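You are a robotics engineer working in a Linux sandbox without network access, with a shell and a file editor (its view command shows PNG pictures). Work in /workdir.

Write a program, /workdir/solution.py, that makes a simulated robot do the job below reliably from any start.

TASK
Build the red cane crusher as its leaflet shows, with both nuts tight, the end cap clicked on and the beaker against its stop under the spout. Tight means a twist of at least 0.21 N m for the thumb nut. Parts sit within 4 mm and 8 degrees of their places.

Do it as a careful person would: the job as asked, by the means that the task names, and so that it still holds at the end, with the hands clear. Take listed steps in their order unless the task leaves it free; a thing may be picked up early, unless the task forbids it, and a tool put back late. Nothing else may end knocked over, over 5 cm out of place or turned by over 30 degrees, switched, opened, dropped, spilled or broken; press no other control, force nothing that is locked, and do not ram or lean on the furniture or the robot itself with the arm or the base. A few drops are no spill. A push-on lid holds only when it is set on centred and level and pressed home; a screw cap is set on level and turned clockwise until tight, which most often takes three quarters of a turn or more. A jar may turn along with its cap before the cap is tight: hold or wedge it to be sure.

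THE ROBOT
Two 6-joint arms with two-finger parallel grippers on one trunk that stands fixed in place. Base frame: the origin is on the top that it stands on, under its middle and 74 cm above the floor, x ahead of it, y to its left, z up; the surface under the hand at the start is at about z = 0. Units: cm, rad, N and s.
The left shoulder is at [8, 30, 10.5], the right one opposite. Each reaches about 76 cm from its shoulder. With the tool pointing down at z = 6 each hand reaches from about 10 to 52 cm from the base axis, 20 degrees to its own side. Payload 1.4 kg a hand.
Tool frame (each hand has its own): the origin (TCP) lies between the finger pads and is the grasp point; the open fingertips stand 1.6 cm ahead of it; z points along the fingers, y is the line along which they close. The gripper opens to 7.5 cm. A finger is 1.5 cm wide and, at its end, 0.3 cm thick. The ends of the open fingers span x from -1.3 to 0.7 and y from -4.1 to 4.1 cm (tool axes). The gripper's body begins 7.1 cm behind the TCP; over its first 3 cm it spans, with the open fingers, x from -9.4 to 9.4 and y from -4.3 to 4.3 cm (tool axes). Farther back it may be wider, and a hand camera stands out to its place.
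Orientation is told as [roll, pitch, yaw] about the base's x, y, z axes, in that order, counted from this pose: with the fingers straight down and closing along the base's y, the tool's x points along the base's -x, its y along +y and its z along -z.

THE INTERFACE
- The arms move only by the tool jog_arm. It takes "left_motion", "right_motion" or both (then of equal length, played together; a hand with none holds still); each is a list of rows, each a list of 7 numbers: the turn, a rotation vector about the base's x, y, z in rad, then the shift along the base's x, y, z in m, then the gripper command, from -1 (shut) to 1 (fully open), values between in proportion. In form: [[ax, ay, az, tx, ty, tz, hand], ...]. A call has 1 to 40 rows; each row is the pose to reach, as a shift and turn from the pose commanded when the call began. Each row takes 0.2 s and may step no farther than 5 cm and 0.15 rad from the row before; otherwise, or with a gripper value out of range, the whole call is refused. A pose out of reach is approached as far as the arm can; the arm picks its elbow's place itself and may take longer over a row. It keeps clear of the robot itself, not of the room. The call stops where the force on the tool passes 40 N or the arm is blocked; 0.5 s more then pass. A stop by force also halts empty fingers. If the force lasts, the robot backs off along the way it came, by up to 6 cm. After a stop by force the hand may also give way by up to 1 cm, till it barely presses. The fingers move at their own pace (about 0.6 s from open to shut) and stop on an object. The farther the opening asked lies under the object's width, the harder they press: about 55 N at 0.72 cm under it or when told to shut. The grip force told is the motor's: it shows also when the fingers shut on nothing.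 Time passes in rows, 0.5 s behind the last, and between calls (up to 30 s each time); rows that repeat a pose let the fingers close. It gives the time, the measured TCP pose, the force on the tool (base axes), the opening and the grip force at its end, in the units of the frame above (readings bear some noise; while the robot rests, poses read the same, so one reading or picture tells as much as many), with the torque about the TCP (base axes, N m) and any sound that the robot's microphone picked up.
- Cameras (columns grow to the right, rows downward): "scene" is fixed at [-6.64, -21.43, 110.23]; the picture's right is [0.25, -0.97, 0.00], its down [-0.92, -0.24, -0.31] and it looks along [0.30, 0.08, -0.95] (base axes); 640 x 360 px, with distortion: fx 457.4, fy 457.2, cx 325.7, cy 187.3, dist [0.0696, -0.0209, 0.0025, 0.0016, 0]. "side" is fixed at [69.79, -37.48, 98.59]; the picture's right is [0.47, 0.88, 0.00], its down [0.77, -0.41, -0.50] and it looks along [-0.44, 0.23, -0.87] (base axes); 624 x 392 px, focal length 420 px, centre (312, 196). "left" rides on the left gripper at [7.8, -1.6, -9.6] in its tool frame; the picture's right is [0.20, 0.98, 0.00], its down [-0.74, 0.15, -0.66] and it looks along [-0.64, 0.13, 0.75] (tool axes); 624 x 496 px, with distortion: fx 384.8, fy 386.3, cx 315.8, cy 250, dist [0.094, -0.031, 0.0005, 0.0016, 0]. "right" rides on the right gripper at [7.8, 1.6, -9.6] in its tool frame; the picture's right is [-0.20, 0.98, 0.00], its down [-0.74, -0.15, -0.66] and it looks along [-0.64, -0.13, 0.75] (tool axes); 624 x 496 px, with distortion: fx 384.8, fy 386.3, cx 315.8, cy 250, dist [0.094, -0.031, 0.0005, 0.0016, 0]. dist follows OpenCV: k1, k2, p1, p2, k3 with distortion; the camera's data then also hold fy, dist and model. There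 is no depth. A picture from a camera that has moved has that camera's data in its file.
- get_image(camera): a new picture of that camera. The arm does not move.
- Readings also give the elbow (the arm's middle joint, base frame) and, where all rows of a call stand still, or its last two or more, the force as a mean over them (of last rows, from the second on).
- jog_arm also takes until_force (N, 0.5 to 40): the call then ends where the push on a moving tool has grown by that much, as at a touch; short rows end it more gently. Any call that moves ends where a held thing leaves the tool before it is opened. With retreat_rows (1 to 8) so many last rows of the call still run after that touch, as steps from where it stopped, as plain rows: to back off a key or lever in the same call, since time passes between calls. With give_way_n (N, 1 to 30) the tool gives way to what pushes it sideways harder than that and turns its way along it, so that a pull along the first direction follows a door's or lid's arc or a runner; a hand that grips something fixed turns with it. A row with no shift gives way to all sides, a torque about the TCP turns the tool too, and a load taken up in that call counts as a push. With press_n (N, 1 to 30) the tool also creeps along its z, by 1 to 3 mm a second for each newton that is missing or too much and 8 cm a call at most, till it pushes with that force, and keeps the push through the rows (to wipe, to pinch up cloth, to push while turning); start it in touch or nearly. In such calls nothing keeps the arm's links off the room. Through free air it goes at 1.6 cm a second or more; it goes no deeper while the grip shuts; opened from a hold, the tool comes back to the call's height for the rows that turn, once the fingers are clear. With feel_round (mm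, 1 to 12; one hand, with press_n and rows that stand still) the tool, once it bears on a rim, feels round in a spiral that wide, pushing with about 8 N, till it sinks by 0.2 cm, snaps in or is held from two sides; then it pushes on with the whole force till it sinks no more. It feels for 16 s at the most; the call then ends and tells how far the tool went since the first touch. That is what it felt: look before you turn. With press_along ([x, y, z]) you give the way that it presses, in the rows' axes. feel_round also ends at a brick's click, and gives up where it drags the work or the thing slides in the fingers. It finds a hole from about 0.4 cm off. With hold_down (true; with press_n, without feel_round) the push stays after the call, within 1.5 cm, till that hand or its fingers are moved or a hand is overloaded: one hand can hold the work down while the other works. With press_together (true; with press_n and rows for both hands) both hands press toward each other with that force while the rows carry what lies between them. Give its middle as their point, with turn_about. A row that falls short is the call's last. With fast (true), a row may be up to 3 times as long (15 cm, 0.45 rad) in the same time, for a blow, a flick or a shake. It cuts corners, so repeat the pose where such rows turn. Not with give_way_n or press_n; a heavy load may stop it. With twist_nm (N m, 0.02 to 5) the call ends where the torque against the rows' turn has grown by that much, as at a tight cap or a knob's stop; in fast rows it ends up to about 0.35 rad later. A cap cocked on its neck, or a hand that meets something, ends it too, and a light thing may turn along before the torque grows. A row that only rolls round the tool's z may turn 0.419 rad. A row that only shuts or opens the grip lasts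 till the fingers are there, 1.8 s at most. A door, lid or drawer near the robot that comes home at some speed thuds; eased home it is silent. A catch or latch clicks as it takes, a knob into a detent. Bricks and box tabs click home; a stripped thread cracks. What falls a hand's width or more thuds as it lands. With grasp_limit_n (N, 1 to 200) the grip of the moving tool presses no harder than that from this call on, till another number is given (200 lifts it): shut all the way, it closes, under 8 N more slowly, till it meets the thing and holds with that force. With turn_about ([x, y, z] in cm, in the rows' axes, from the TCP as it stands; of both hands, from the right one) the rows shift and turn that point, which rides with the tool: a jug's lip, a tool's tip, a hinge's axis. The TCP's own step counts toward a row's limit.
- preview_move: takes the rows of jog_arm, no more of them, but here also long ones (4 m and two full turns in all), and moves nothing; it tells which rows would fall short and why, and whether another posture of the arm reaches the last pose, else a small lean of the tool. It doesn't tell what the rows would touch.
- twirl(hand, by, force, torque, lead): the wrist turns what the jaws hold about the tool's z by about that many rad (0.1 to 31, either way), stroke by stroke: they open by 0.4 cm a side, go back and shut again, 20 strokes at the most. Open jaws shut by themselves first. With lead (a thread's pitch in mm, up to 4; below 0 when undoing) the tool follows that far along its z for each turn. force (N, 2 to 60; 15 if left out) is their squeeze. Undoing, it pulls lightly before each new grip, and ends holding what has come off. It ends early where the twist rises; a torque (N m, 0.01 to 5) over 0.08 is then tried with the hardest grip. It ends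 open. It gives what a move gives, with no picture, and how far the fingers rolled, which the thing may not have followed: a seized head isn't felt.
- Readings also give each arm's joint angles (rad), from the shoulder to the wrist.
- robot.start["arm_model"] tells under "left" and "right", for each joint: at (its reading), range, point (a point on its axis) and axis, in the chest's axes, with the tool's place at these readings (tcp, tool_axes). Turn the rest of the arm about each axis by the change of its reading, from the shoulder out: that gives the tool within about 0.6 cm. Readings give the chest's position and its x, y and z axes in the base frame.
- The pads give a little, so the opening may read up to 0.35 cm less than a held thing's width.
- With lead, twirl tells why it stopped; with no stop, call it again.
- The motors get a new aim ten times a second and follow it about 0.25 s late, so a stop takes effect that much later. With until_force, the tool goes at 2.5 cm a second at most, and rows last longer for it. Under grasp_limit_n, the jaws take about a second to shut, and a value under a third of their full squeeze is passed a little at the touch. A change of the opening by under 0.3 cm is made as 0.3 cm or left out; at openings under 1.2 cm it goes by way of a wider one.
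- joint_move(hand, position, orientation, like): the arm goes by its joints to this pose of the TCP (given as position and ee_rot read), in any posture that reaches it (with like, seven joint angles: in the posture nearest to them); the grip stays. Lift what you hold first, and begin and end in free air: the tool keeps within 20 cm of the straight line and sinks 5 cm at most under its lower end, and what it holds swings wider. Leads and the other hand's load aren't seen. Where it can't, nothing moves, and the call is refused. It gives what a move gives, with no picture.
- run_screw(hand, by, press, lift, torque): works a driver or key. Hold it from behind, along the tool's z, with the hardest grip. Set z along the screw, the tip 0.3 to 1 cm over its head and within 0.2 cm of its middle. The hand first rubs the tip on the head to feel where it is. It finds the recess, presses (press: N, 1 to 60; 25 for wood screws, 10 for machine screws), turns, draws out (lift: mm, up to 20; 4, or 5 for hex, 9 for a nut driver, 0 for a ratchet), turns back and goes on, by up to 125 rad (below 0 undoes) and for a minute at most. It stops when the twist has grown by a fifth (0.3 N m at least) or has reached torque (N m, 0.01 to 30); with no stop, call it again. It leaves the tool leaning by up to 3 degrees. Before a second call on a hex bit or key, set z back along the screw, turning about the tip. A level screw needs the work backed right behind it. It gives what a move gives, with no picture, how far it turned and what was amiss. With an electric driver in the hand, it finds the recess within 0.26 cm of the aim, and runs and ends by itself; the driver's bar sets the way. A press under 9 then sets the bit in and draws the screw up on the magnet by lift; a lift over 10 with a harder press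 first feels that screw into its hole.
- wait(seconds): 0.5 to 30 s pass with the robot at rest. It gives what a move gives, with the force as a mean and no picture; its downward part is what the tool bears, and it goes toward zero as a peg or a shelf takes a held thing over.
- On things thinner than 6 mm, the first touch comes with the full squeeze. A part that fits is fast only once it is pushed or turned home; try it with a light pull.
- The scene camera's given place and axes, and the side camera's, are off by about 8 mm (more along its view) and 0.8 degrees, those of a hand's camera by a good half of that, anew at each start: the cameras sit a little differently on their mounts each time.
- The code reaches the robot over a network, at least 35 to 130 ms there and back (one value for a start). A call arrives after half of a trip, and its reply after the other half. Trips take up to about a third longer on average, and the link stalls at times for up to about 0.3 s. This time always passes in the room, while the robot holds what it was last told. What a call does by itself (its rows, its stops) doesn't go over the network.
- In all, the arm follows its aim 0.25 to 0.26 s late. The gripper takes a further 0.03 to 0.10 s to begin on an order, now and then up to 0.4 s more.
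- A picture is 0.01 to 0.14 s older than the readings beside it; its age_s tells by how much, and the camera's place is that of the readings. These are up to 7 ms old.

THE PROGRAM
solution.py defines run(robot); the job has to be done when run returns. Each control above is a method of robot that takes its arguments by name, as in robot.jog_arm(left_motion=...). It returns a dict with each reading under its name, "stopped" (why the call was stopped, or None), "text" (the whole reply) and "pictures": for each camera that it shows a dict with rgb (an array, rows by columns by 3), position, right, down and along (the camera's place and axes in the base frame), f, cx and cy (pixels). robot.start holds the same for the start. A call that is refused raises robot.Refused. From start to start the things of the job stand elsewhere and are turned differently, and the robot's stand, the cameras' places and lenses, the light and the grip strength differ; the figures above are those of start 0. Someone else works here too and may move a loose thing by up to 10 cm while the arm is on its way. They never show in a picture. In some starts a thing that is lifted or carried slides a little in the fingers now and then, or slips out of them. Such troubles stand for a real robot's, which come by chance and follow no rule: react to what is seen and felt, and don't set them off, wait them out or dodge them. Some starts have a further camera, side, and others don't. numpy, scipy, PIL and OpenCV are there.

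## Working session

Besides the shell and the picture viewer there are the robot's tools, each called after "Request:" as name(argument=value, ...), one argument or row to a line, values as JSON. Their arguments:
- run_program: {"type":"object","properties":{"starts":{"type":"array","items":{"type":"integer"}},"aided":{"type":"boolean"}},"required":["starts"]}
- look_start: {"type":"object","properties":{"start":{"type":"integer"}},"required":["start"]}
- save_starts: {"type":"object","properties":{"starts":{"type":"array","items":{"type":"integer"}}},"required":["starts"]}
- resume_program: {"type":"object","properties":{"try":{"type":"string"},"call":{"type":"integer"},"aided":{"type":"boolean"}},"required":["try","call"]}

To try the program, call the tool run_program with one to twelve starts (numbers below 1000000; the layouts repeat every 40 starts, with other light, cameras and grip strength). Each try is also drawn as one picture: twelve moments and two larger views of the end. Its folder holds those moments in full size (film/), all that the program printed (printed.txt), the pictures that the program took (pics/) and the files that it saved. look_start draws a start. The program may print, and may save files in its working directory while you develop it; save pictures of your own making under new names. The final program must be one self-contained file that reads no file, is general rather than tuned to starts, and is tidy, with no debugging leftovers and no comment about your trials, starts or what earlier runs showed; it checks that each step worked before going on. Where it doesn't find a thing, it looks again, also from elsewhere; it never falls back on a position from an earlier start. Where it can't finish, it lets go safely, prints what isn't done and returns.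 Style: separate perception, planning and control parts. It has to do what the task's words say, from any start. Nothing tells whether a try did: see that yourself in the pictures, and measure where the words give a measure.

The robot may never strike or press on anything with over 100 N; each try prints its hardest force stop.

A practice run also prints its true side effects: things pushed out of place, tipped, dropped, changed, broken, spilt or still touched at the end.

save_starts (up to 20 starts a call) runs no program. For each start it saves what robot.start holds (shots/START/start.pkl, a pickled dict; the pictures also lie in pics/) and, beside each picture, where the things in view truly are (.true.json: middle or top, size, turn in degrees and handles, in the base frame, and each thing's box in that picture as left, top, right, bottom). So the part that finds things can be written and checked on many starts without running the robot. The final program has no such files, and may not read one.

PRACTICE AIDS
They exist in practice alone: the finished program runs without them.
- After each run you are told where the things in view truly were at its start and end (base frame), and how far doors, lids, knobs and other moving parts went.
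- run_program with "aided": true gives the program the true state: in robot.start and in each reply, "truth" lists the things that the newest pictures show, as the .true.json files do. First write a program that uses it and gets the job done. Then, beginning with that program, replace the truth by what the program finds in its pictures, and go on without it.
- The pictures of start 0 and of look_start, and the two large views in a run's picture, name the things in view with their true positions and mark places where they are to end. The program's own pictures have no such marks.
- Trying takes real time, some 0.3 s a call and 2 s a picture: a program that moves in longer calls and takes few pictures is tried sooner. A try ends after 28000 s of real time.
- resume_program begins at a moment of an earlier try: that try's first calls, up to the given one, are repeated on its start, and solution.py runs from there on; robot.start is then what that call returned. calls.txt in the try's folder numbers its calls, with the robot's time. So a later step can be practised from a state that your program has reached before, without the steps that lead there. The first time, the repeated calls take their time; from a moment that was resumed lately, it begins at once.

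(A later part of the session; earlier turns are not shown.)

```bash
cd /workdir; cat dev/sfm.py dev/kfit.py dev/cal.py dev/dims.py tmp/d1.py
```

```text
import sys,pickle,glob,cv2,numpy as np,scipy.sparse as sp,scipy.sparse.linalg as spl
sys.path.insert(0,'/workdir/dev')
from kin import *
def load(run):
    V=[]
    for f in sorted(glob.glob(run+'/p*.pkl')):
        d=pickle.load(open(f,'rb')); p=d['r']['pictures'][d['cam']]
        R=np.array([p['right'],p['down'],p['along']]).T; u,_,v=np.linalg.svd(R)
        V.append(dict(cam=d['cam'],tag=d['tag'],rgb=p['rgb'],R=u@v,c=np.array(p['position'],float),K=np.array([[p['f'],0,p['cx']],[0,p.get('fy',p['f']),p['cy']],[0,0,1]]),dist=np.array(p.get('dist',[0]*5),float),last=d['last'],cmd=d['cmd'],f=f))
    return V
def sfm(V,off=0.0):
    sift=cv2.SIFT_create(1500,contrastThreshold=0.02)
    masks={}
    for h in('left','right'):
        G=np.array([cv2.cvtColor(v['rgb'],cv2.COLOR_RGB2GRAY) for v in V if v['cam']==h])
        if len(G): masks[h]=255-cv2.dilate(((np.percentile(G,35,axis=0)<70)&(np.percentile(G,80,axis=0)<120)).astype(np.uint8)*255,np.ones((11,11),np.uint8))
    for v in V:
        kp,de=sift.detectAndCompute(cv2.cvtColor(v['rgb'],cv2.COLOR_RGB2GRAY),masks.get(v['cam']))
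        v['px']=np.array([k.pt for k in kp])-0.25+off; v['de']=np.sqrt(de/de.sum(1,keepdims=True)).astype(np.float32)
        v['xy']=cv2.undistortPoints(v['px'][:,None],v['K'],v['dist'])[:,0]
    par={}
    def find(a):
        while par.setdefault(a,a)!=a: par[a]=par[par[a]]; a=par[a]
        return a
    for i,a in enumerate(V):
        for j,b in enumerate(V[:i]):
            if a['R'][:,2]@b['R'][:,2]<0.55: continue
            D=2-2*a['de']@b['de'].T; o=np.argpartition(D,1,axis=1)[:,:2]; r=np.arange(len(D))
            g=(D[r,o[:,0]]<0.55*D[r,o[:,1]])&(D.argmin(0)[o[:,0]]==r)
            if g.sum()<15: continue
            E,m=cv2.findEssentialMat(a['xy'][g],b['xy'][o[g,0]],np.eye(3),cv2.USAC_MAGSAC,0.999,0.8/385)
            if m is None or m.sum()<15: continue
            for x,y in zip(r[g][m[:,0]>0],o[g,0][m[:,0]>0]): par[find((i,x))]=find((j,y))
    T={}
    for a in list(par): T.setdefault(find(a),[]).append(a)
    T=[t for t in T.values() if len(t)>=3 and len({i for i,_ in t})==len(t)]
    ci=np.array([i for t in T for i,_ in t]);pi=np.array([k for k,t in enumerate(T) for _ in t]);uv=np.array([V[i]['xy'][x] for t in T for i,x in t])
    return ci,pi,uv
def skew(v):
    S=np.zeros(v.shape[:-1]+(3,3));S[...,0,1]=-v[...,2];S[...,0,2]=v[...,1];S[...,1,2]=-v[...,0];return S-np.swapaxes(S,-1,-2)
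def ba(V,ci,pi,uv):
    n=len(V);m=pi.max()+1
    R=np.array([v['R'] for v in V]);c=np.array([v['c'] for v in V]);R0=R.copy();c0=c.copy()
    d=np.einsum('nij,nj->ni',R[ci],np.c_[uv,np.ones(len(uv))]);d/=np.linalg.norm(d,axis=1,keepdims=True)
    def tri(R,c):
        d=np.einsum('nij,nj->ni',R[ci],np.c_[uv,np.ones(len(uv))]);d/=np.linalg.norm(d,axis=1,keepdims=True)
        P=np.eye(3)-d[:,:,None]*d[:,None,:]*0.995
        A=np.zeros((m,3,3));b=np.zeros((m,3));np.add.at(A,pi,P);np.add.at(b,pi,np.einsum('nij,nj->ni',P,c[ci]+d*70))
        return np.linalg.solve(A,b[...,None])[...,0]
    X=tri(R,c)
    for it in range(60):
        if it in(8,16): X=tri(R,c)
        sig=max(0.5,20*0.8**it)/385
        D=X[pi]-c[ci];Y=np.einsum('nji,nj->ni',R[ci],D);ok=Y[:,2]>3;Y[~ok,2]=3
        r=Y[:,:2]/Y[:,2:]-uv;e=np.linalg.norm(r,axis=1);w=ok/(1+(e/sig)**2)/sig**2
        Jp=np.zeros((len(r),2,3));Jp[:,0,0]=Jp[:,1,1]=1/Y[:,2];Jp[:,:,2]=-Y[:,:2]/Y[:,2:]**2
        JX=Jp@np.swapaxes(R[ci],1,2);Jc=np.concatenate([JX@skew(D),-JX],2)
        A=np.zeros((m,3,3));np.add.at(A,pi,w[:,None,None]*np.swapaxes(JX,1,2)@JX);dist=np.linalg.norm(X-[25,0,25],axis=1);A+=np.eye(3)*(30/(dist+20)**2)[:,None,None]
        gx=np.zeros((m,3));np.add.at(gx,pi,np.einsum('n,nki,nk->ni',w,JX,r))
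        B=np.zeros((n,6,6));np.add.at(B,ci,w[:,None,None]*np.swapaxes(Jc,1,2)@Jc);gc=np.zeros((n,6));np.add.at(gc,ci,np.einsum('n,nki,nk->ni',w,Jc,r))
        pw=np.array([1/0.06**2]*3+[1/1.0**2]*3);B+=np.diag(pw);gc+=pw*np.c_[Rot.from_matrix(R@np.swapaxes(R0,1,2)).as_rotvec(),c-c0]
        Wb=w[:,None,None]*np.swapaxes(Jc,1,2)@JX
        W=sp.coo_matrix((Wb.ravel(),((ci[:,None,None]*6+np.arange(6)[:,None]+0*np.arange(3)).ravel(),(pi[:,None,None]*3+np.arange(3)+0*np.arange(6)[:,None]).ravel())),shape=(6*n,3*m)).tocsr()
        Ai=sp.bsr_matrix((np.linalg.inv(A),np.arange(m),np.arange(m+1))).tocsr()
        S=sp.block_diag(list(B)).toarray()-(W@Ai@W.T).toarray()
        dc=-np.linalg.solve(S,gc.ravel()-W@(Ai@gx.ravel()));dx=-(Ai@(gx.ravel()+W.T@dc))
        dc=dc.reshape(n,6);R=Rot.from_rotvec(dc[:,:3]).as_matrix()@R;c=c+dc[:,3:];X=X+dx.reshape(m,3)
    cnt=np.bincount(ci,e<1/385,n)
    print('tracks',m,'obs',len(ci),'med px',np.median(e)*385,'inl',np.mean(e<1/385),'cnt',cnt.astype(int))
    return R,c,X,S,cnt,np.bincount(pi,e<1/385)
if __name__=='__main__':
    for run in sys.argv[1:]:
        V=[v for v in load(run) if v['cam'] in('left','right') and v['tag']!='grip']
        ci,pi,uv=sfm(V);R,c,X,S,cnt,pc=ba(V,ci,pi,uv)
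        pickle.dump(dict(R=R,c=c,X=X,S=S,cnt=cnt,pc=pc,f=[v['f'] for v in V],tr=(ci,pi,uv)),open(run+'/sfm.bin','wb'))
import sys,pickle,numpy as np
sys.path.insert(0,'/workdir/dev')
from sfm import *
from scipy.optimize import least_squares
np.set_printoptions(precision=2,suppress=True,linewidth=170)
def rvs(v): return Rot.from_rotvec(v).as_matrix()
def fkv(h,Q,full=False):
    s=1 if h=='left' else -1;n=len(Q);ex,ey,ez=np.eye(3)
    ax=[];o=[]
    R=rvs(-s*Q[:,0:1]*ez);p=np.array([6,30*s,10.5])+0*Q[:,:3];ax.append(-s*R[:,:,2]);o.append(p);p=p+R@[2,0,0]
    ax.append(R[:,:,1]);o.append(p);R=R@rvs(Q[:,1:2]*ey);p=p+R@[0,0,26.41]
    ax.append(R[:,:,1]);o.append(p);R=R@rvs(Q[:,2:3]*ey);p=p+R@[-6,0,24.5]
    ax.append(R[:,:,1]);o.append(p);R=R@rvs(Q[:,3:4]*ey);p=p+R@[0,0,7.4]
    ax.append(-s*R[:,:,0]);o.append(p);R=R@rvs(-s*(Q[:,4:5]-np.pi/2)*ex)
    ax.append(-s*R[:,:,2]);o.append(p);R=R@rvs(-s*Q[:,5:6]*ez)
    p=p+R@[4.4,0,16.63]
    return (p,R,np.stack(ax,1),np.stack(o,1)) if full else (p,R)
def grav(h,Q):
    p,R,ax,o=fkv(h,Q,True)
    com=[(o[:,1]+o[:,2])/2,(o[:,2]+o[:,3])/2,(o[:,3]+o[:,4])/2,o[:,4]+R@[0,0,2],o[:,4]+R@[0,0,8]];m=[1.5,1.0,0.45,0.4,0.75]
    T=np.zeros(Q.shape)
    for j in range(1,6):
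        for k in range(j-1,5): T[:,j]+=np.einsum('ni,ni->n',np.cross(com[k]-o[:,j],[0,0,-9.81*m[k]]),ax[:,j])/100
    return T
def data(run):
    S=pickle.load(open(run+'/sfm.bin','rb'));V={v['f']:v for v in load(run)};V=[V[f] for f in S['f']]
    D={}
    for h in('left','right'):
        I=[i for i,v in enumerate(V) if v['cam']==h]
        Q=np.array([ik(h,V[i]['last'][h+'_position'],rpy(*V[i]['last'][h+'_ee_rot'])) for i in I])
        Qc=np.array([ik(h,*V[i]['cmd'][h]) for i in I])
        dirn=np.sign(np.diff(Q,axis=0,prepend=Q[:1]))
        p,R=fkv(h,Q)
        mc=np.mean([R[k].T@(V[i]['c']-p[k]) for k,i in enumerate(I)],0);mR=Rot.from_matrix([R[k].T@V[i]['R'] for k,i in enumerate(I)]).mean().as_matrix()
        g=S['cnt'][I]>80
        D[h]=dict(Q=Q[g],Qc=Qc[g],dirn=dirn[g],mc=mc,mR=mR,R=S['R'][I][g],c=S['c'][I][g],T=grav(h,Q)[g],I=np.array(I)[g])
    return D,S,V
def fit(D,feats,verbose=True):
    F={h:np.stack([f(D[h]) for f,_ in feats.values()],-1) for h in D};k=len(feats);per=6*k+6
    def res(x,pr=True):
        out=[];G=rv(x[:3])
        for a,h in enumerate(D):
            d=D[h];y=x[7+a*per:7+(a+1)*per]
            p,R=fkv(h,d['Q']+(F[h]*y[6:].reshape(k,6).T).sum(-1))
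            c=p+R@(d['mc']+y[3:6]);Rc=R@rv(y[:3])@d['mR']
            out.append(np.c_[np.degrees(Rot.from_matrix(G@d['R']@np.swapaxes(Rc,1,2)).as_rotvec()),(((d['c']-25)*(1+x[6]))@G.T+25+x[3:6]-c)*10])
        out=np.vstack(out)
        if not pr: return out
        sg=np.r_[[1e3]*7,np.tile(np.r_[[.01]*3,[.4]*3,np.repeat([s for _,s in feats.values()],6)],2)]
        return np.r_[(out/[.1,.1,.1,.5,.5,.5]).ravel(),x/sg]
    r=least_squares(res,np.zeros(7+2*per),loss='soft_l1');x=r.x;e=res(x,False)
    print(list(feats),'rms deg/mm',e.std(0),'scale',x[6].round(4))
    if verbose:
        for a,h in enumerate(D):
            y=x[7+a*per:7+(a+1)*per];print(' ',h,'mount',np.degrees(y[:3]),y[3:6])
            for n,row in zip(feats,y[6:].reshape(k,6)): print('    ',n,np.degrees(row))
    return x,e
one=(lambda d:np.ones_like(d['Q']),0.05);tau=(lambda d:d['T'],0.02);dr=(lambda d:d['dirn'],0.01);lin=(lambda d:d['Q']-d['Q'].mean(0),0.03);sg=(lambda d:np.tanh(d['T']/0.1),0.02)
s1=(lambda d:np.sin(d['Q']),0.02);c1=(lambda d:np.cos(d['Q']),0.02);s2=(lambda d:np.sin(2*d['Q']),0.02);c2=(lambda d:np.cos(2*d['Q']),0.02)
if __name__=='__main__':
    for run in sys.argv[1:]:
        D,S,V=data(run);print(run,D['left']['mc'],D['right']['mc'])
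        fit(D,dict(one=one),False);fit(D,dict(one=one,tau=tau),False);fit(D,dict(one=one,dr=dr),False);fit(D,dict(one=one,tau=tau,dr=dr));fit(D,dict(one=one,tau=tau,dr=dr,lin=lin,sg=sg),False)
import sys;sys.path.insert(0,'/workdir/dev')
from kfit import *
def views(run):
    import os
    D,S,V=data(run)
    if os.path.exists(run+'/gauge.bin'): x=pickle.load(open(run+'/gauge.bin','rb'))
    else: x,e=fit(D,dict(one=one,tau=tau,dr=dr),False);pickle.dump(x,open(run+'/gauge.bin','wb'))
    G=rv(x[:3])
    for i,v in enumerate(V): v['R']=G@S['R'][i];v['c']=G@((S['c'][i]-25)*(1+x[6]))+25+x[3:6];v['cnt']=S['cnt'][i];v['i']=i
    X=((S['X']-25)*(1+x[6]))@G.T+25+x[3:6]
    return [v for v in V if v['cnt']>80],X,S['pc']
def proj(v,P):
    Y=(np.asarray(P,float).reshape(-1,3)-v['c'])@v['R']
    return cv2.projectPoints(Y,np.zeros(3),np.zeros(3),v['K'],v['dist'])[0][:,0],Y[:,2]
def warp(v,P,half,n=300,up=(0,0,1)):
    z=unit(P-v['c']);x=unit(np.cross(z,up));y=np.cross(z,x)
    g=(np.arange(n)-(n-1)/2)/n*2*half
    W=P+g[None,:,None]*x+g[:,None,None]*y
    u=proj(v,W)[0].reshape(n,n,2).astype(np.float32)
    return cv2.remap(v['rgb'][:,:,::-1],u[...,0],u[...,1],cv2.INTER_CUBIC)
def best(V,P,k,ymax=200):
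    c=[]
    for v in V:
        u,z=proj(v,P)
        if z[0]>5 and 40<u[0,0]<584 and 30<u[0,1]<ymax: c.append((z[0],v['i'],v))
    return [v for _,_,v in sorted(c)[:k]]
def calib(run):
    x=pickle.load(open(run+'/gauge.bin','rb'));D,_,_=data(run);out={}
    for a,h in enumerate(('left','right')):
        y=x[7+a*24:7+(a+1)*24];out[h]=dict(off=y[6:12],tau=y[12:18],mc=D[h]['mc']+y[3:6],mR=rv(y[:3])@D[h]['mR'])
    return out
def truefk(C,h,last,full=False):
    Q=ik(h,last[h+'_position'],rpy(*last[h+'_ee_rot']))[None]
    r=fkv(h,Q+C[h]['off']+C[h]['tau']*grav(h,Q),full);return [a[0] for a in r]
def calviews(run,C):
    V=load(run)
    for i,v in enumerate(V):
        v['i']=i+1
        if v['cam'] in C:
            p,R=truefk(C,v['cam'],v['last']);v['c']=p+R@C[v['cam']]['mc'];v['R']=R@C[v['cam']]['mR']
    return V
def plane(v,o,ex,ey,xr,yr,ppc=20,grid=True):
    xs=np.arange(xr[0],xr[1],1/ppc);ys=np.arange(yr[0],yr[1],1/ppc)
    W=o+xs[None,:,None]*ex+ys[:,None,None]*ey
    u=proj(v,W)[0].reshape(len(ys),len(xs),2).astype(np.float32)
    im=cv2.remap(v['rgb'][:,:,::-1],u[...,0],u[...,1],cv2.INTER_CUBIC)
    if grid:
        g=im.copy();st=grid if grid is not True else 2
        for x in np.arange(np.ceil(xr[0]/st)*st,xr[1],st):
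            k=int(round((x-xr[0])*ppc));cv2.line(g,(k,0),(k,len(ys)),(255,255,0),1);cv2.putText(im,'%g'%x,(k-6,10),0,0.35,(0,255,255),1)
        for y in np.arange(np.ceil(yr[0]/st)*st,yr[1],st):
            k=int(round((y-yr[0])*ppc));cv2.line(g,(0,k),(len(xs),k),(255,255,0),1);cv2.putText(im,'%g'%y,(0,k+3),0,0.35,(0,255,255),1)
        im=cv2.addWeighted(im,0.75,g,0.25,0)
    return im
import sys,pickle;sys.path.insert(0,'/workdir/dev');sys.path.insert(0,'/workdir')
import cal
from mont import mont
exec(''.join(open('/workdir/src/'+f).read() for f in('a_geom.py','b_arm.py','c_shape.py','d_sight.py')))
np.set_printoptions(precision=3,suppress=True,linewidth=170)
def picture(v,cov):
    h=v['cam'];C=v['C']
    balls=[]
    for k in HANDS:
        p,R=cal.truefk(C,k,v['last']);balls.append(arm_balls(k,joints_for(k,pose(p,R)),hand_balls(k,v['last'][k+'_opening'])))
    return Picture(dict(rgb=v['rgb'],f=v['K'][0,0],fy=v['K'][1,1],cx=v['K'][0,2],cy=v['K'][1,2],dist=v['dist']),Frame(pose(v['c'],v['R']),cov),tuple(np.concatenate(b) for b in zip(*balls)))
def draw(o,size=300,pad=1.15,mark=True):
    pts,px,n,w=o.lay();c=(px.min(0)+px.max(0))/2;half=max(12,(px.max(0)-px.min(0)).max()/2*pad);k=size/2/half
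    M=np.array([[-k,0,size/2+k*c[0]],[0,-k,size/2+k*c[1]]]);im=cv2.warpAffine((255*(o.picture.rgb[:,:,::-1]/255.)**0.8).astype(np.uint8),M,(size,size),flags=cv2.INTER_CUBIC)
    if mark:
        for p in px@M[:,:2].T+M[:,2]: cv2.circle(im,tuple(np.round(p*16).astype(int)),12,(255,255,0),-1,cv2.LINE_AA,4)
    return im
def snap(o,reach):
    s,w=o.scores(reach,1.0);s=cv2.GaussianBlur(s,(0,0),1.0);iy,ix=np.unravel_index(s.argmax(),s.shape);return np.array([ix-reach,iy-reach])
def fitdims(build,P,fixed,insts,its=14,r0=4):
    """insts: list of (frame, pictures, screens)"""
    names=[k for k in P if k not in fixed];P=dict(P);P0=dict(P)
    frames=list(dict.fromkeys([f for f,_,_ in insts]+[p.frame for _,ps,_ in insts for p in ps]));pri={f:f.at for f in frames};n=len(names);sl={f:np.arange(6)+n+6*k for k,f in enumerate(frames)}
    for it in range(its):
        reach=max(1.6,r0*0.85**it);S=build(P);Sd=[build({**P,k:P[k]+1e-4}) for k in names];J=[];W=[];M=[];O=[]
        for f,ps,scr in insts:
            for p in ps:
                o=Outline(p,S,f,scr)
                if len(o.rows)<6: continue
                O.append(o);eye=carry(inverse(f.world()),p.eye());rows=S.edges(eye)
                from scipy.spatial import cKDTree
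                idx=cKDTree(rows[:,:6]).query(o.rows[:,:6])[1]
                pts,nr,w,m=o.misses(reach);j=np.zeros((len(w),n+6*len(frames)))
                for fr,pl in o.pulls(pts,nr):
                    j[:,sl[fr]]=pl
                    if fr is f: rate=pl[:,3:]@f.at[:3,:3]
                for k,s in enumerate(Sd):
                    r2=s.edges(eye);r2=r2[idx] if len(r2)==len(rows) else r2[cKDTree(r2[:,:6]).query(o.rows[:,:6])[1]]
                    j[:,k]=dot(rate,np.clip((r2[:,:3]-o.rows[:,:3])/1e-4,-15,15))
                J.append(j);W.append(w);M.append(m)
        J,W,M=map(np.concatenate,(J,W,M));K=sparse.block_diag([np.eye(n)/0.3**2]+[np.linalg.inv(f.cov) for f in frames]).toarray()
        b=K@np.concatenate([[P0[k]-P[k] for k in names]]+[step_between(f.at,pri[f]) for f in frames]);st=np.zeros(len(b))
        for wd in(.6,.4,.3):
            t=W/(1+((M-J@st)/(wd*reach))**2)**1.5;H=K+J.T@(J*t[:,None]);st=np.linalg.solve(H,b+J.T@(t*M))
        for k,nm in enumerate(names): P[nm]+=st[k]
        for f in frames: f.at=nudged(f.at,st[sl[f]])
    sd=np.sqrt(np.diag(np.linalg.inv(H)))
    print(' '.join(f'{k}={P[k]:.3f}({sd[i]*1000:.0f})' for i,k in enumerate(names)),'| med px %.2f'%np.median(np.abs(M[W>0.3])),'agree %.2f'%agreement(O)[0])
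    for f,_,_ in insts: print('   at',f.at[:3,3],'yaw %.1f'%(yaw_of(f.at)/DEG),'z',f.at[:3,2])
    return P,O
def place(shape,frame,pics,yaws=(0,),span=1.0,screens=(),zs=(0,)):
    best=(-9,None);sh=lattice(np.arange(-span,span+.01,.07),np.arange(-span,span+.01,.07),zs);at=frame.at
    for y in yaws:
        frame.at=pose(at[:3,3],rot_about(Z,y)@at[:3,:3]);tot=0;wt=0
        for p in pics:
            o=Outline(p,shape,frame,screens);c=carry(frame.at,shape.middle);d=p.project(c+sh)[0]-p.project(c)[0];R=int(np.abs(d).max()/1.5)+1
            s,w=o.scores(R,1.5);tot=tot+sample(cv2.GaussianBlur(s,(0,0),0.8),(d/1.5+R)[:,None])[:,0];wt+=w
        if tot.max()/wt>best[0]: best=(tot.max()/wt,shifted(frame.at,sh[tot.argmax()]))
    frame.at=best[1];return best[0]
def loadv(run,s,sf=False):
    C=pickle.load(open(f'/workdir/tmp/C{s}.pkl','rb'));V=cal.views(run)[0] if sf else cal.calviews(run,C)
    for v in V: v['C']=C
    return V
exec(open('/workdir/dev/dims.py').read())
V=loadv('runs/008_start7',7)
def pics(k): return [picture(v,doubt(0.1*DEG,0.07)) for v in V[4*k:4*k+4]]
ims=[]
def go(name,build,P,fixed,inst,yaws=(0,),span=0.8,**k):
    I=[]
    for kk,p in inst:
        f=Frame(pose(p) if len(p)==3 else p,doubt([0.4*DEG,0.4*DEG,0.1],[.5,.5,.15]));ps=sum([pics(a) for a in np.atleast_1d(kk)],[]);print(name,'%.2f'%place(build(P),f,ps,yaws,span),end=' ');I.append((f,ps,()))
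    P,O=fitdims(build,P,fixed,I,**k)
    for o in O[:4]: ims.append(draw(o,230))
go('nut',lambda p:Shape([tube(p['rc'],0,p['hc'],bore=p['b']),tube(p['r'],p['hc'],p['h'],bore=p['b'])]),dict(rc=.85,hc=.45,r=1.47,h=1.5,b=.42),['rc'],[(0,(28,-40,1.2)),(1,(22,-38,1.2))])
go('cap',lambda p:Shape([tube(p['r'],0,p['h'])]),dict(r=1.17,h=1.35),[],[(2,(18.5,-42,1.2))])
go('bush',lambda p:Shape([tube(p['rc'],0,p['hc'],bore=p['b']),tube(p['r'],p['hc'],p['h'],bore=p['b'])],rings=[(p['cs'],p['h'])]),dict(rc=.85,hc=1.1,r=1.25,h=1.7,b=.6,cs=.75),[],[(9,(29.9,24.7,1.2))])
go('sleeve',lambda p:Shape([tube(p['r'],0,p['h'],bore=p['b'])]),dict(r=.95,h=8.3,b=.5),[],[(4,(34.4,-51,1.2)),(4,(34.2,-56.8,1.2))],span=.4)
roll=lambda p:Shape([tube(p['s'],0,p['z0']),tube(p['r'],p['z0'],p['z1']),tube(p['s'],p['z1'],p['h'])])
go('long',roll,dict(s=.57,z0=1.7,z1=7.7,r=2.1,h=14.4),[],[(6,(36.5,8.3,1.2))],span=.3,r0=6)
go('short',roll,dict(s=.57,z0=1.7,z1=7.7,r=2.1,h=11.3),[],[(7,(29.2,10.4,1.2))],span=.3,r0=6)
a=heading(175*DEG);go('lying',roll,dict(s=.57,z0=1.7,z1=7.7,r=2.1,h=11.3),[],[(11,pose(np.array([44.4,33.7,2.13])-5.65*a,rot_onto(Z,a)))],span=.3,r0=6)
go('beaker',lambda p:Shape([tube(p['r'],0,p['f']),tube(p['r'],p['f'],p['h'],bore=p['b'])]),dict(r=2.5,f=.15,h=4.8,b=2.36),['f'],[(8,(34.4,.1,1.2))],span=.3)
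go('plate',lambda p:Shape([block((-p['l'],p['l']),(-p['w'],p['w']),(0,p['t']),bores=[(-p['sx'],p['sy'],p['sr']),(p['sx'],p['sy'],p['sr']),(-p['fx'],p['fy'],p['r']),(p['fx'],p['fy'],p['r']),(0,p['ry'],p['r'])])],pitch=.25),dict(l=10,w=3,t=.8,sx=8,sy=0.01,sr=.45,fx=2.6,fy=-1.6,ry=1.6,r=.9),[],[((5,3),pose((42,-46.1,2.2),rot_about(Z,-92*DEG)))],span=.3,r0=6)
mont(ims,8)
```

```bash
cd /workdir; cat tmp/r4.py tmp/truth.py mont.py; ls shots/0 shots/0/pics; ls runs/004_start0 runs/003_start0 runs/003_start0/pics | head -60
```

```text
import pickle,time
LOG=None
def log(*a):
    global LOG
    LOG=LOG or open('log.txt','w'); print(*a,file=LOG,flush=True)
def rpy(e): return Rotation.from_euler('xyz',e).as_matrix()@TOOL_DOWN
def mount(h):
    s=SIDE[h];M=np.array([[0.203*s,0.9792,0],[-0.7386,0.153*s,-0.6566],[-0.643,0.1332*s,0.7543]]).T;u,_,v=np.linalg.svd(M);return pose([7.83,-1.62*s,-9.65],u@v)
class B:
    def __init__(s,r):
        s.r=r;s.last=r.start;s.cmd={h:s.read(h) for h in HANDS};s.n=0;s.g={h:1 for h in HANDS}
    def read(s,h): return pose(s.last[h+'_position'],rpy(s.last[h+'_ee_rot']))
    def q(s,h): return joints_for(h,s.cmd[h])
    def way(s,h,W,hold=2,**k):
        T=[]
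        for a,b in zip(W,W[1:]):
            n=1
            while True:
                P=tool_pose(h,np.linspace(a,b,n+1));d=step_between(P[:-1],P[1:])
                if norm(d[:,:3]).max()<0.14 and norm(d[:,3:]).max()<4: break
                n+=1
            T+=list(P[1:])+[P[-1]]
        T+=T[-1:]*(hold-1)
        while T:
            C=np.array(T[:20]);T=T[20:];d=step_between(s.cmd[h],C)
            s.last=s.r.jog_arm(**{h+'_motion':np.c_[d[:,:3],d[:,3:]/100,np.full(len(d),s.g[h])].tolist()},**k);s.cmd[h]=C[-1]
            for kk in s.last:
                if 'reach' in kk or 'short' in kk: log(kk,s.last[kk])
        log(h,step_between(s.cmd[h],s.read(h)).round(3),s.last['stopped'])
    def pic(s,c,tag=''):
        r=s.r.get_image(camera=c); s.n+=1
        pickle.dump(dict(r=r,last=s.last,cmd={h:(t[:3,3],t[:3,:3]) for h,t in s.cmd.items()},tag=tag,cam=c),open(f'p{s.n:03d}.pkl','wb')); return r
def world(truth,extra):
    S=[block((50,90),(-100,100),(0,40)),block((10,45),(-65,60),(-1,1.3))]+extra
    for t in truth:
        c=t['centre'];top=t['foot_top_z'][1]
        if t['name'] in('crusher base','top plate'):
            S.append(block((-t['size'][0]/2,t['size'][0]/2),(-t['size'][1]/2,t['size'][1]/2),(0,top)).moved(pose([c[0],c[1],0],rot_about(Z,t['yaw']*DEG))))
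        else: S.append(tube(t['size'][0]/2 if t['tilt']<20 else t['size'][2]/2,0,top,at=c[:2]))
    return S
def run(robot):
    np.set_printoptions(precision=3,suppress=True)
    b=B(robot);rng=np.random.default_rng(0)
    T=robot.start['truth'];base=T[0]['centre']
    s0=abs(base[1]+6.3)<0.2
    if s0: extra=[tube(5,0,7,at=(35,-35)),tube(3,0,3.3,at=(25.5,-45))];targets=[('right',[15.5,-37,1.3]),('right',[21,-22,2]),('right',[16.5,-50,2]),('right',[26.7,-36.8,2]),('right',[35,-32,3]),('left',[39.3,41.9,1]),('left',[47,8.3,2])]
    else: extra=[tube(5,0,7,at=(35,-42))];targets=[('right',[28,-40,2]),('right',[22,-38,2]),('right',[18.5,-42,2]),('right',[35,-39,3]),('right',[34.3,-54,6]),('right',[42,-46,3]),('left',[36.5,8.3,8]),('left',[29.2,10.4,7]),('left',[34.4,.1,4]),('left',[29.9,24.7,2]),('left',[15,13.1,1]),('left',[44.4,33.7,2]),('left',[28,-10,3]),('right',[27,-17,8])]
    S=world(T,extra)
    for h in HANDS:
        t=b.cmd[h];az=np.arctan2(*(t[:3,3]-shoulder(h))[1::-1])
        b.way(h,[b.q(h),joints_for(h,nudged(t,np.r_[-0.45*heading(az+np.pi/2),0,0,13]))])
        t=b.cmd[h];b.last=robot.joint_move(hand=h,position=t[:3,3].tolist(),orientation=Rotation.from_matrix(t[:3,:3]@TOOL_DOWN).as_euler('xyz').tolist())
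    PARK=np.array([-1.1,-0.3,1.25,1.4,1.57,0])
    def space(h): return Space(h,hand_balls(h,7.5),S,arm_balls(OTHER[h],b.q(OTHER[h]),hand_balls(OTHER[h],7.5)))
    cur=None
    for h,t in targets:
        if h!=cur: o=OTHER[h];b.way(o,space(o).path(b.q(o),PARK,rng));cur=h
        sp=space(h);n=6000;t0=time.time()
        R=rot_about(Z,rng.uniform(-np.pi,np.pi,n))@rot_about(Y,rng.uniform(-0.8,0.6,n))@rot_about(X,rng.uniform(-.3,.3,n))@TOOL_DOWN
        M=mount(h);ray=R@M[:3,:3]@unit([0,-0.25,1]);dist=rng.uniform(15,30,n)
        P=pose(np.array(t)-ray*dist[:,None]-R@M[:3,3],R);Q=joints_for(h,P);ok=np.flatnonzero(joint_room(Q)>0.05);ok=ok[sp.clearance(Q[ok])>2.6]
        chosen=[]
        for k in range(4):
            if not len(ok): break
            sc=-dist[ok]*0.05+(np.min([np.minimum(norm(ray[ok]-ray[c]),0.7) for c in chosen],0) if chosen else 0);c=ok[sc.argmax()];chosen.append(c)
            try: W=sp.path(b.q(h),Q[c],rng)
            except Trouble as e: log(e); continue
            log('plan',time.time()-t0,len(W),dist[c]);b.way(h,W);b.pic(h,str(t));t0=time.time()
import json,glob,os
def truth(s):
    things={}
    for c in ['scene','side','left','right']:
        p=f'/workdir/shots/{s}/pics/000_{c}.true.json'
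        if os.path.exists(p):
            for t in json.load(open(p))['things']:
                things[(t['name'],tuple(t['centre']))]=t
    return list(things.values())
if __name__=='__main__':
    for s in range(40):
        T=truth(s)
        b=[t for t in T if t['name']=='crusher base'][0]
        print(s,'base',b['centre'][:2],b['yaw'],len(T),'|',[(t['name'],t['centre'],t['yaw'],t['tilt']) for t in T if t['tilt']>5 or (t['foot_top_z'][0]<0.9 and t['name']!='crusher base')])
    names={}
    for s in range(40):
        for t in truth(s): names.setdefault((t['name'],tuple(t['size'])),0); names[(t['name'],tuple(t['size']))]+=1
    print(names)
import sys,cv2,glob,numpy as np,pickle
def mont(ims,cols=3,out='/workdir/tmp/a.png',scale=1):
    h=max(i.shape[0] for i in ims);w=max(i.shape[1] for i in ims)
    ims=[cv2.copyMakeBorder(i,0,h-i.shape[0],0,w-i.shape[1],cv2.BORDER_CONSTANT) for i in ims]
    while len(ims)%cols: ims.append(np.zeros_like(ims[0]))
    m=np.vstack([np.hstack(ims[i:i+cols]) for i in range(0,len(ims),cols)])
    if scale!=1: m=cv2.resize(m,None,fx=scale,fy=scale,interpolation=cv2.INTER_CUBIC if scale>1 else cv2.INTER_AREA)
    cv2.imwrite(out,m)
if __name__=='__main__':
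    run=glob.glob(f'/workdir/runs/{sys.argv[1]}_*')[0]; cols=int(sys.argv[2]); sc=float(sys.argv[3])
    ims=[]
    for n in sys.argv[4:]:
        d=pickle.load(open(f'{run}/p{int(n):03d}.pkl','rb'))
        im=d['r']['pictures'][d['cam']]['rgb'][:,:,::-1]
        if d['cam'] in('left','right'): im=im[::-1,::-1]
        im=np.ascontiguousarray(im); cv2.putText(im,n,(5,25),0,0.8,(0,255,255),2); ims.append(im)
    mont(ims,cols,scale=sc)
shots/0:
pics
start.pkl

shots/0/pics:
000_left.json
000_left.png
000_left.true.json
000_right.json
000_right.png
000_right.true.json
000_scene.json
000_scene.png
000_scene.true.json
000_side.json
000_side.png
000_side.true.json
runs/003_start0:
calls.txt
film
film.png
p001.pkl
p002.pkl
p003.pkl
p004.pkl
p005.pkl
p006.pkl
p007.pkl
p008.pkl
p009.pkl
pics
printed.txt
solution.py

runs/003_start0/pics:
000_left.json
000_left.png
000_right.json
000_right.png
000_scene.json
000_scene.png
000_side.json
000_side.png
006_right.json
006_right.png
008_right.json
008_right.png
010_right.json
010_right.png
012_right.json
012_right.png
015_right.json
015_right.png
017_right.json
017_right.png
019_right.json
019_right.png
020_scene.json
020_scene.png
021_side.json
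021_side.png

runs/004_start0:
calls.txt
film
film.png
p001.pkl
p002.pkl
p003.pkl
p004.pkl
p005.pkl
p006.pkl
p007.pkl
p008.pkl
p009.pkl
p010.pkl
p011.pkl
```

View /workdir/start0/pics/000_scene.png

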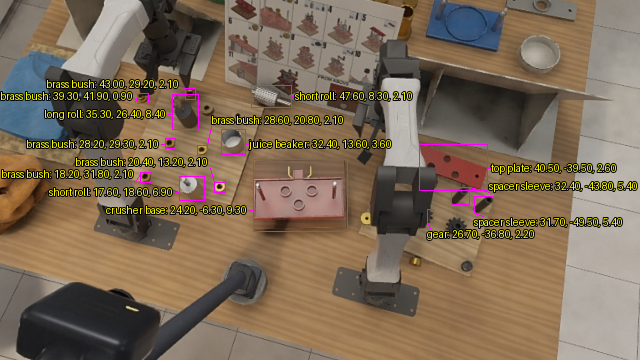

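```bash
cd /workdir; python3 mont.py 003 3 0.9 1 2 3 4 5 6; cat shots/0/pics/000_scene.true.json | head -c 2500; cat runs/008_start7/printed.txt | tail -c 3000
```

```text
{"time_s": 0.0, "things": [{"name": "crusher base", "centre": [24.2, -6.3, 9.3], "size": [23.0, 18.0, 18.6], "yaw": 106.0, "tilt": 0, "foot_top_z": [0.0, 18.6], "box": [253, 159, 347, 231]}, {"name": "juice beaker", "centre": [32.4, 13.6, 3.6], "size": [5.0, 5.0, 4.8], "yaw": 36.0, "tilt": 0, "foot_top_z": [1.2, 6.0], "box": [221, 129, 245, 154]}, {"name": "brass bush", "centre": [18.2, 31.8, 2.1], "size": [2.5, 2.5, 1.7], "yaw": -159.0, "tilt": 0, "foot_top_z": [1.2, 2.9], "box": [140, 172, 151, 182]}, {"name": "brass bush", "centre": [20.4, 13.2, 2.1], "size": [2.5, 2.5, 1.7], "yaw": 0.0, "tilt": 0, "foot_top_z": [1.2, 2.9], "box": [214, 182, 225, 192]}, {"name": "brass bush", "centre": [28.6, 20.8, 2.1], "size": [2.5, 2.5, 1.7], "yaw": 161.0, "tilt": 0, "foot_top_z": [1.2, 2.9], "box": [197, 145, 207, 155]}, {"name": "brass bush", "centre": [43.0, 29.2, 2.1], "size": [2.5, 2.5, 1.7], "yaw": 139.0, "tilt": 0, "foot_top_z": [1.2, 2.9], "box": [185, 88, 195, 99]}, {"name": "brass bush", "centre": [39.3, 41.9, 0.9], "size": [2.5, 2.5, 1.7], "yaw": -7.0, "tilt": 180, "foot_top_z": [0.0, 1.7], "box": [137, 93, 148, 103]}, {"name": "brass bush", "centre": [28.2, 29.3, 2.1], "size": [2.5, 2.5, 1.7], "yaw": 69.0, "tilt": 0, "foot_top_z": [1.2, 2.9], "box": [165, 138, 175, 148]}, {"name": "long roll", "centre": [35.3, 26.4, 8.4], "size": [4.3, 4.3, 14.4], "yaw": 79.0, "tilt": 0, "foot_top_z": [1.2, 15.6], "box": [172, 94, 198, 129]}, {"name": "short roll", "centre": [17.6, 18.6, 6.9], "size": [4.3, 4.3, 11.3], "yaw": 91.0, "tilt": 0, "foot_top_z": [1.2, 12.5], "box": [179, 176, 204, 200]}, {"name": "short roll",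 "centre": [47.6, 8.3, 2.1], "size": [4.3, 4.3, 11.3], "yaw": -5.0, "tilt": 90, "foot_top_z": [-0.4, 4.6], "box": [251, 85, 291, 107]}, {"name": "spacer sleeve", "centre": [32.4, -43.8, 5.4], "size": [1.9, 1.9, 8.3], "yaw": -97.0, "tilt": 0, "foot_top_z": [1.2, 9.5], "box": [451, 187, 469, 204]}, {"name": "spacer sleeve", "centre": [31.7, -49.5, 5.4], "size": [1.9, 1.9, 8.3], "yaw": -97.0, "tilt": 0, "foot_top_z": [1.2, 9.5], "box": [474, 196, 493, 213]}, {"name": "top plate", "centre": [40.5, -39.5, 2.6], "size": [20.0, 6.0, 0.8], "yaw": -97.0, "tilt": 0, "foot_top_z": [2.2, 3.0], "box": [419, 144, 487, 190]}, {"name": "gear", "centre": [27.7, -28.4, 2.2], "size": [5.1, 5.1, 2.0], "yaw": -97.0, "tilt": 0, "foot_top_z": [1.2, 3.2]}, {"name": "gear", "centre": [26.7, -36.8, 2.2], "size": [5.1, 5.1, 2.0], "yaw": -97.0, "tilt": 0, "foot_top_z": [1.2, 3.2], "bTraceback (most recent call last):
  File "/workdir/mont.py", line 14, in <module>
    im=d['r']['pictures'][d['cam']]['rgb'][:,:,::-1]
       ~^^^^^
KeyError: 'r'
```

View /workdir/tmp/a.png

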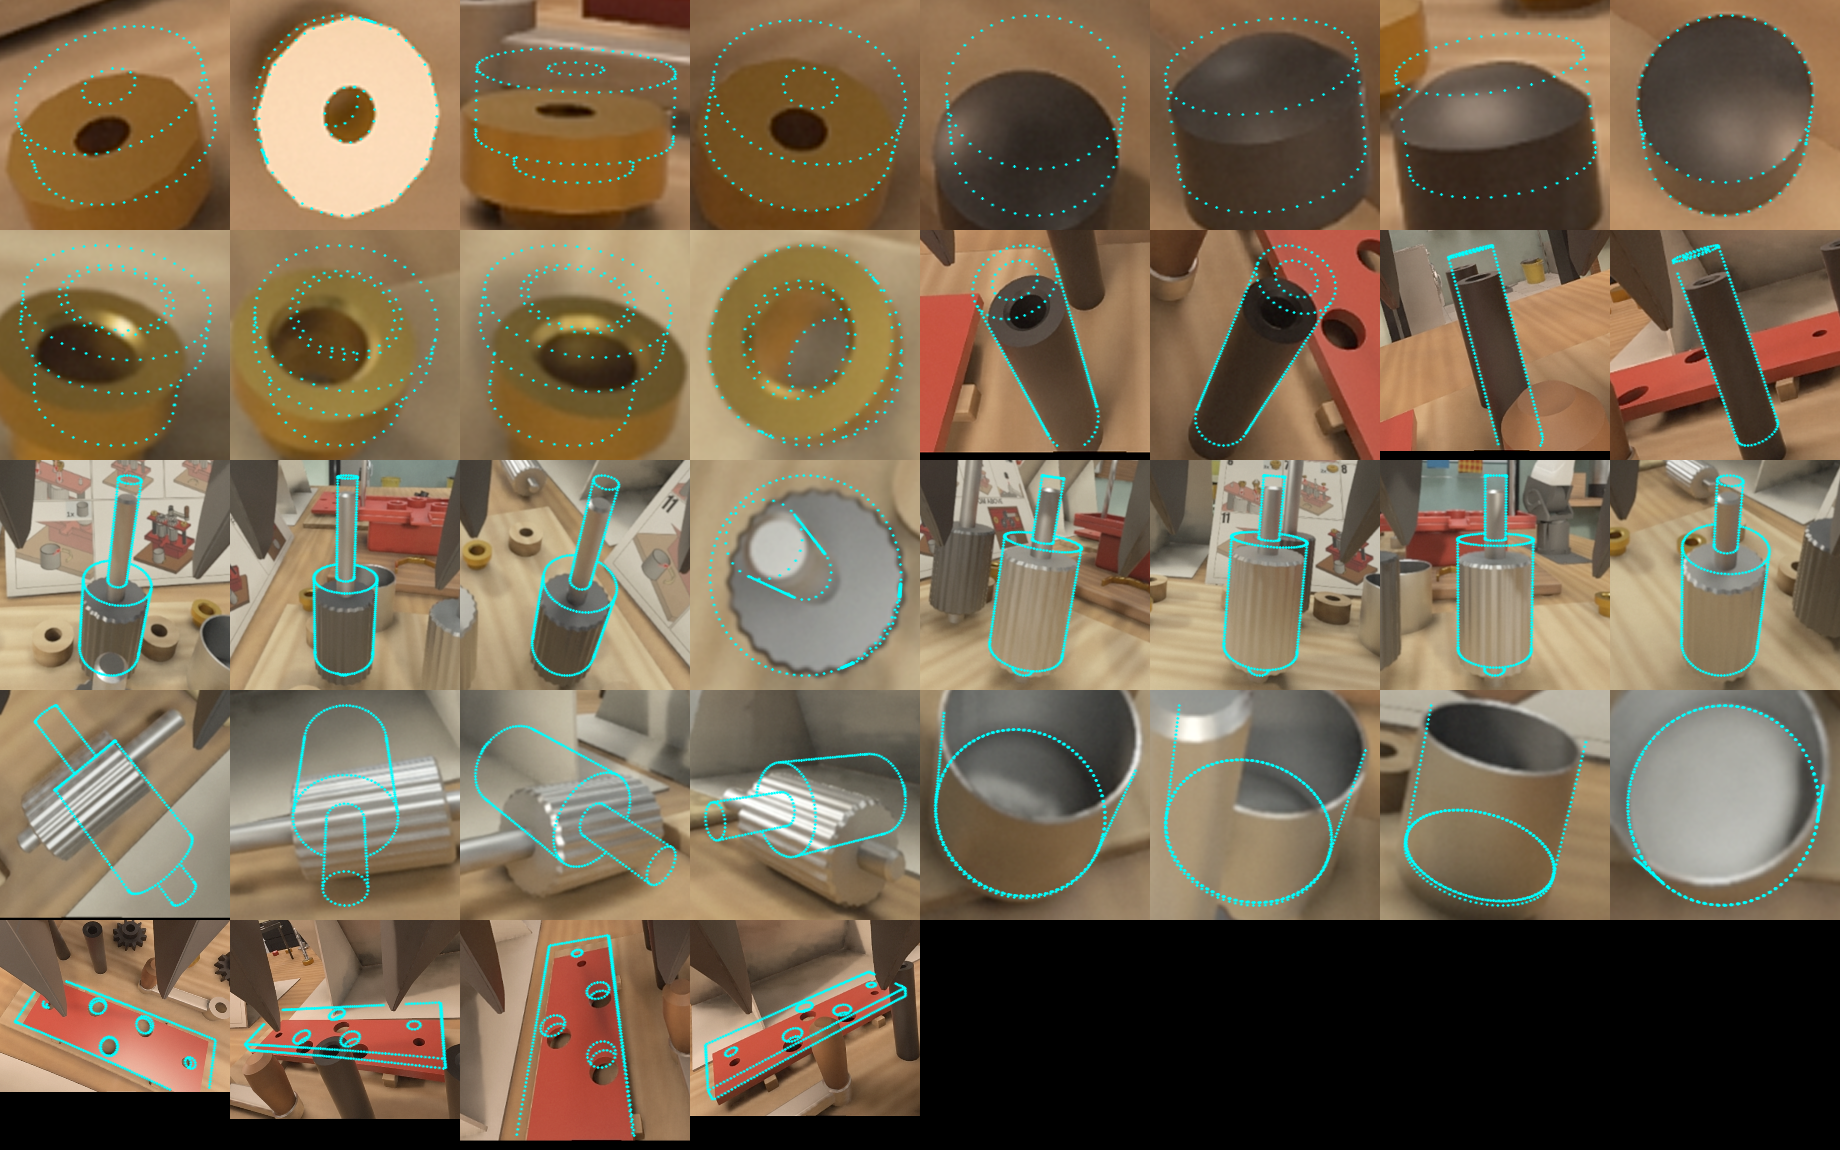

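```bash
cd /workdir; ls runs/004_start0 runs/004_start0/pics | tr '\n' ' '; python3 - <<'E'
import cv2,glob,numpy as np
from mont import mont
fs=sorted(glob.glob('runs/003_start0/pics/0*_right.png'))[1:]
ims=[np.ascontiguousarray(cv2.imread(f)[::-1,::-1]) for f in fs]
mont(ims[:6],3)
E
```

```text
runs/004_start0: calls.txt film film.png p001.pkl p002.pkl p003.pkl p004.pkl p005.pkl p006.pkl p007.pkl p008.pkl p009.pkl p010.pkl p011.pkl p012.pkl pics printed.txt solution.py  runs/004_start0/pics: 000_left.json 000_left.png 000_right.json 000_right.png 000_scene.json 000_scene.png 000_side.json 000_side.png 004_right.json 004_right.png 006_right.json 006_right.png 009_right.json 009_right.png 011_right.json 011_right.png 013_right.json 013_right.png 015_right.json 015_right.png 018_right.json 018_right.png 020_right.json 020_right.png 022_right.json 022_right.png 024_right.json 024_right.png 026_right.json 026_right.png 029_right.json 029_right.png 
```

View /workdir/tmp/a.png

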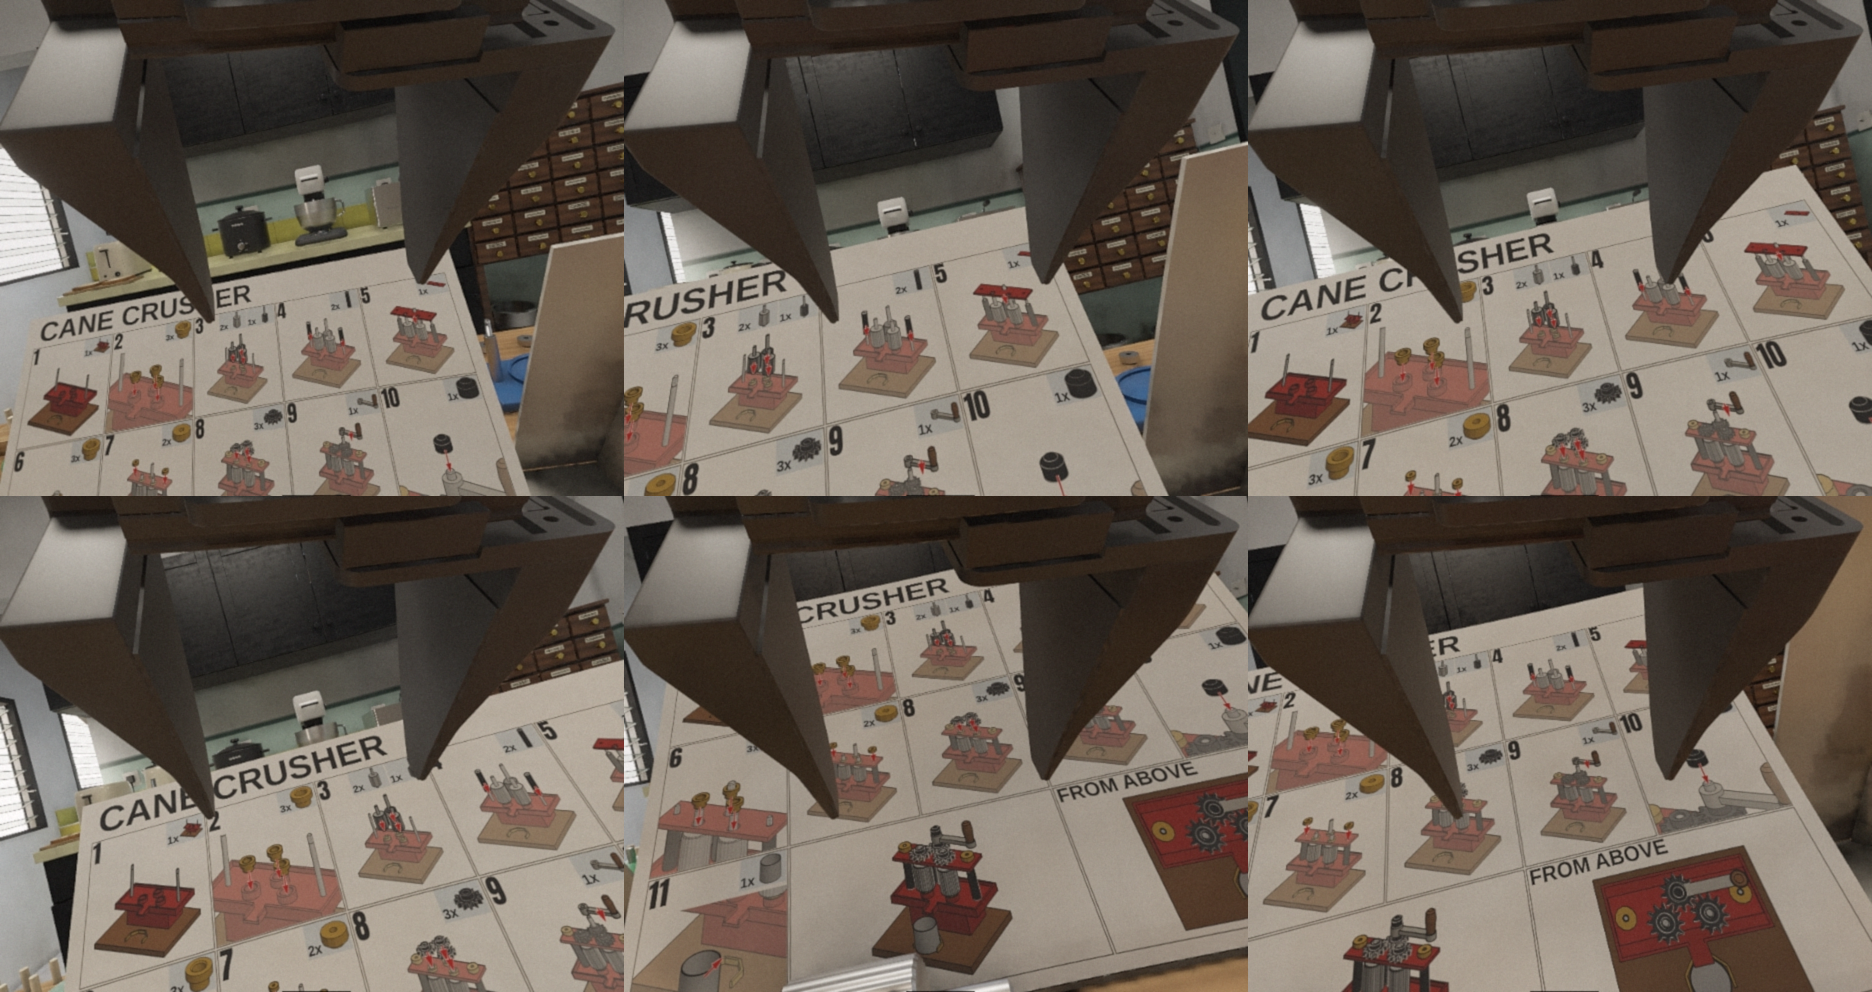

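```bash
cd /workdir; cat > dev/lib.py <<'E'
import sys,pickle,glob,time,os
os.environ['OMP_NUM_THREADS']='1'
sys.path.insert(0,'/workdir');sys.path.insert(0,'/workdir/tmp')
from mont import mont
from truth import truth
exec(compile(''.join(open(f).read() for f in sorted(glob.glob('/workdir/src/*.py'))),'/workdir/tmp/all.py','exec'))
open('/workdir/tmp/all.py','w').write(''.join(open(f).read() for f in sorted(glob.glob('/workdir/src/*.py'))))
cv2.setNumThreads(1)
np.set_printoptions(precision=2,suppress=True,linewidth=170)
def rpy(e): return Rotation.from_euler('xyz',e).as_matrix()@TOOL_DOWN
def old(run):
    out=[]
    for f in sorted(glob.glob(f'/workdir/runs/{run}/p*.pkl')):
        d=pickle.load(open(f,'rb'))
        if d['cam'] in HANDS and d['tag']!='grip':
            L=d['last'];d['q']={h:joints_for(h,pose(L[h+'_position'],rpy(L[h+'_ee_rot']))) for h in HANDS};d['shot']=d['r']['pictures'][d['cam']];out.append(d)
    return out
E
cat > tmp/t.py <<'E'
exec(open('/workdir/dev/lib.py').read())
D=old('008_start7');print({k:v for k,v in D[3]['last'].items() if 'right' in k})
for run in('005_start0','005_start7','005_start22','008_start7'):
  D=old(run)
  for h in HANDS:
    d=[x for x in D if x['cam']==h];Q=np.array([x['q'][h] for x in d]);C=np.array([joints_for(h,pose(*x['cmd'][h])) for x in d]);J=np.array([x['last'][h+'_joint angles'] for x in d])
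    s=np.sign(np.diff(C,axis=0));e=((C-Q)/DEG)[1:];T=weight_torques(h,Q)[1:]
    print(run,h,'J-Q',np.abs(J-Q).max(0)/DEG)
    print('   lag',np.median(e*s,0),'mad',np.median(np.abs(e-s*np.median(e*s,0)),0),'bias',np.median(e-s*np.median(e*s,0),0))
E
python3 tmp/t.py
```

```text
{'right_position': [27.14, -37.75, 8.79], 'right_ee_rot': [-0.195, -0.189, -0.522], 'right_ft_force': [-2.1, -0.1, -0.7], 'right_mean force': [-1.48, 0.17, -1.16], 'right_moment': [0.01, 0.0, 0.01], 'right_opening': 7.5, 'right_grip_force': 0.2, 'right_joint angles': [-0.23, -0.129, 0.0, 2.086, 1.059, 1.812, 0.295], 'right_elbow': [4.59, -29.7, 36.7], "right joints allow a turn about the tool's z of": [1.745, -2.618]}Traceback (most recent call last):
  File "/workdir/tmp/t.py", line 8, in <module>
    print(run,h,'J-Q',np.abs(J-Q).max(0)/DEG)
                             ~^~
ValueError: operands could not be broadcast together with shapes (36,7) (36,6) 
```

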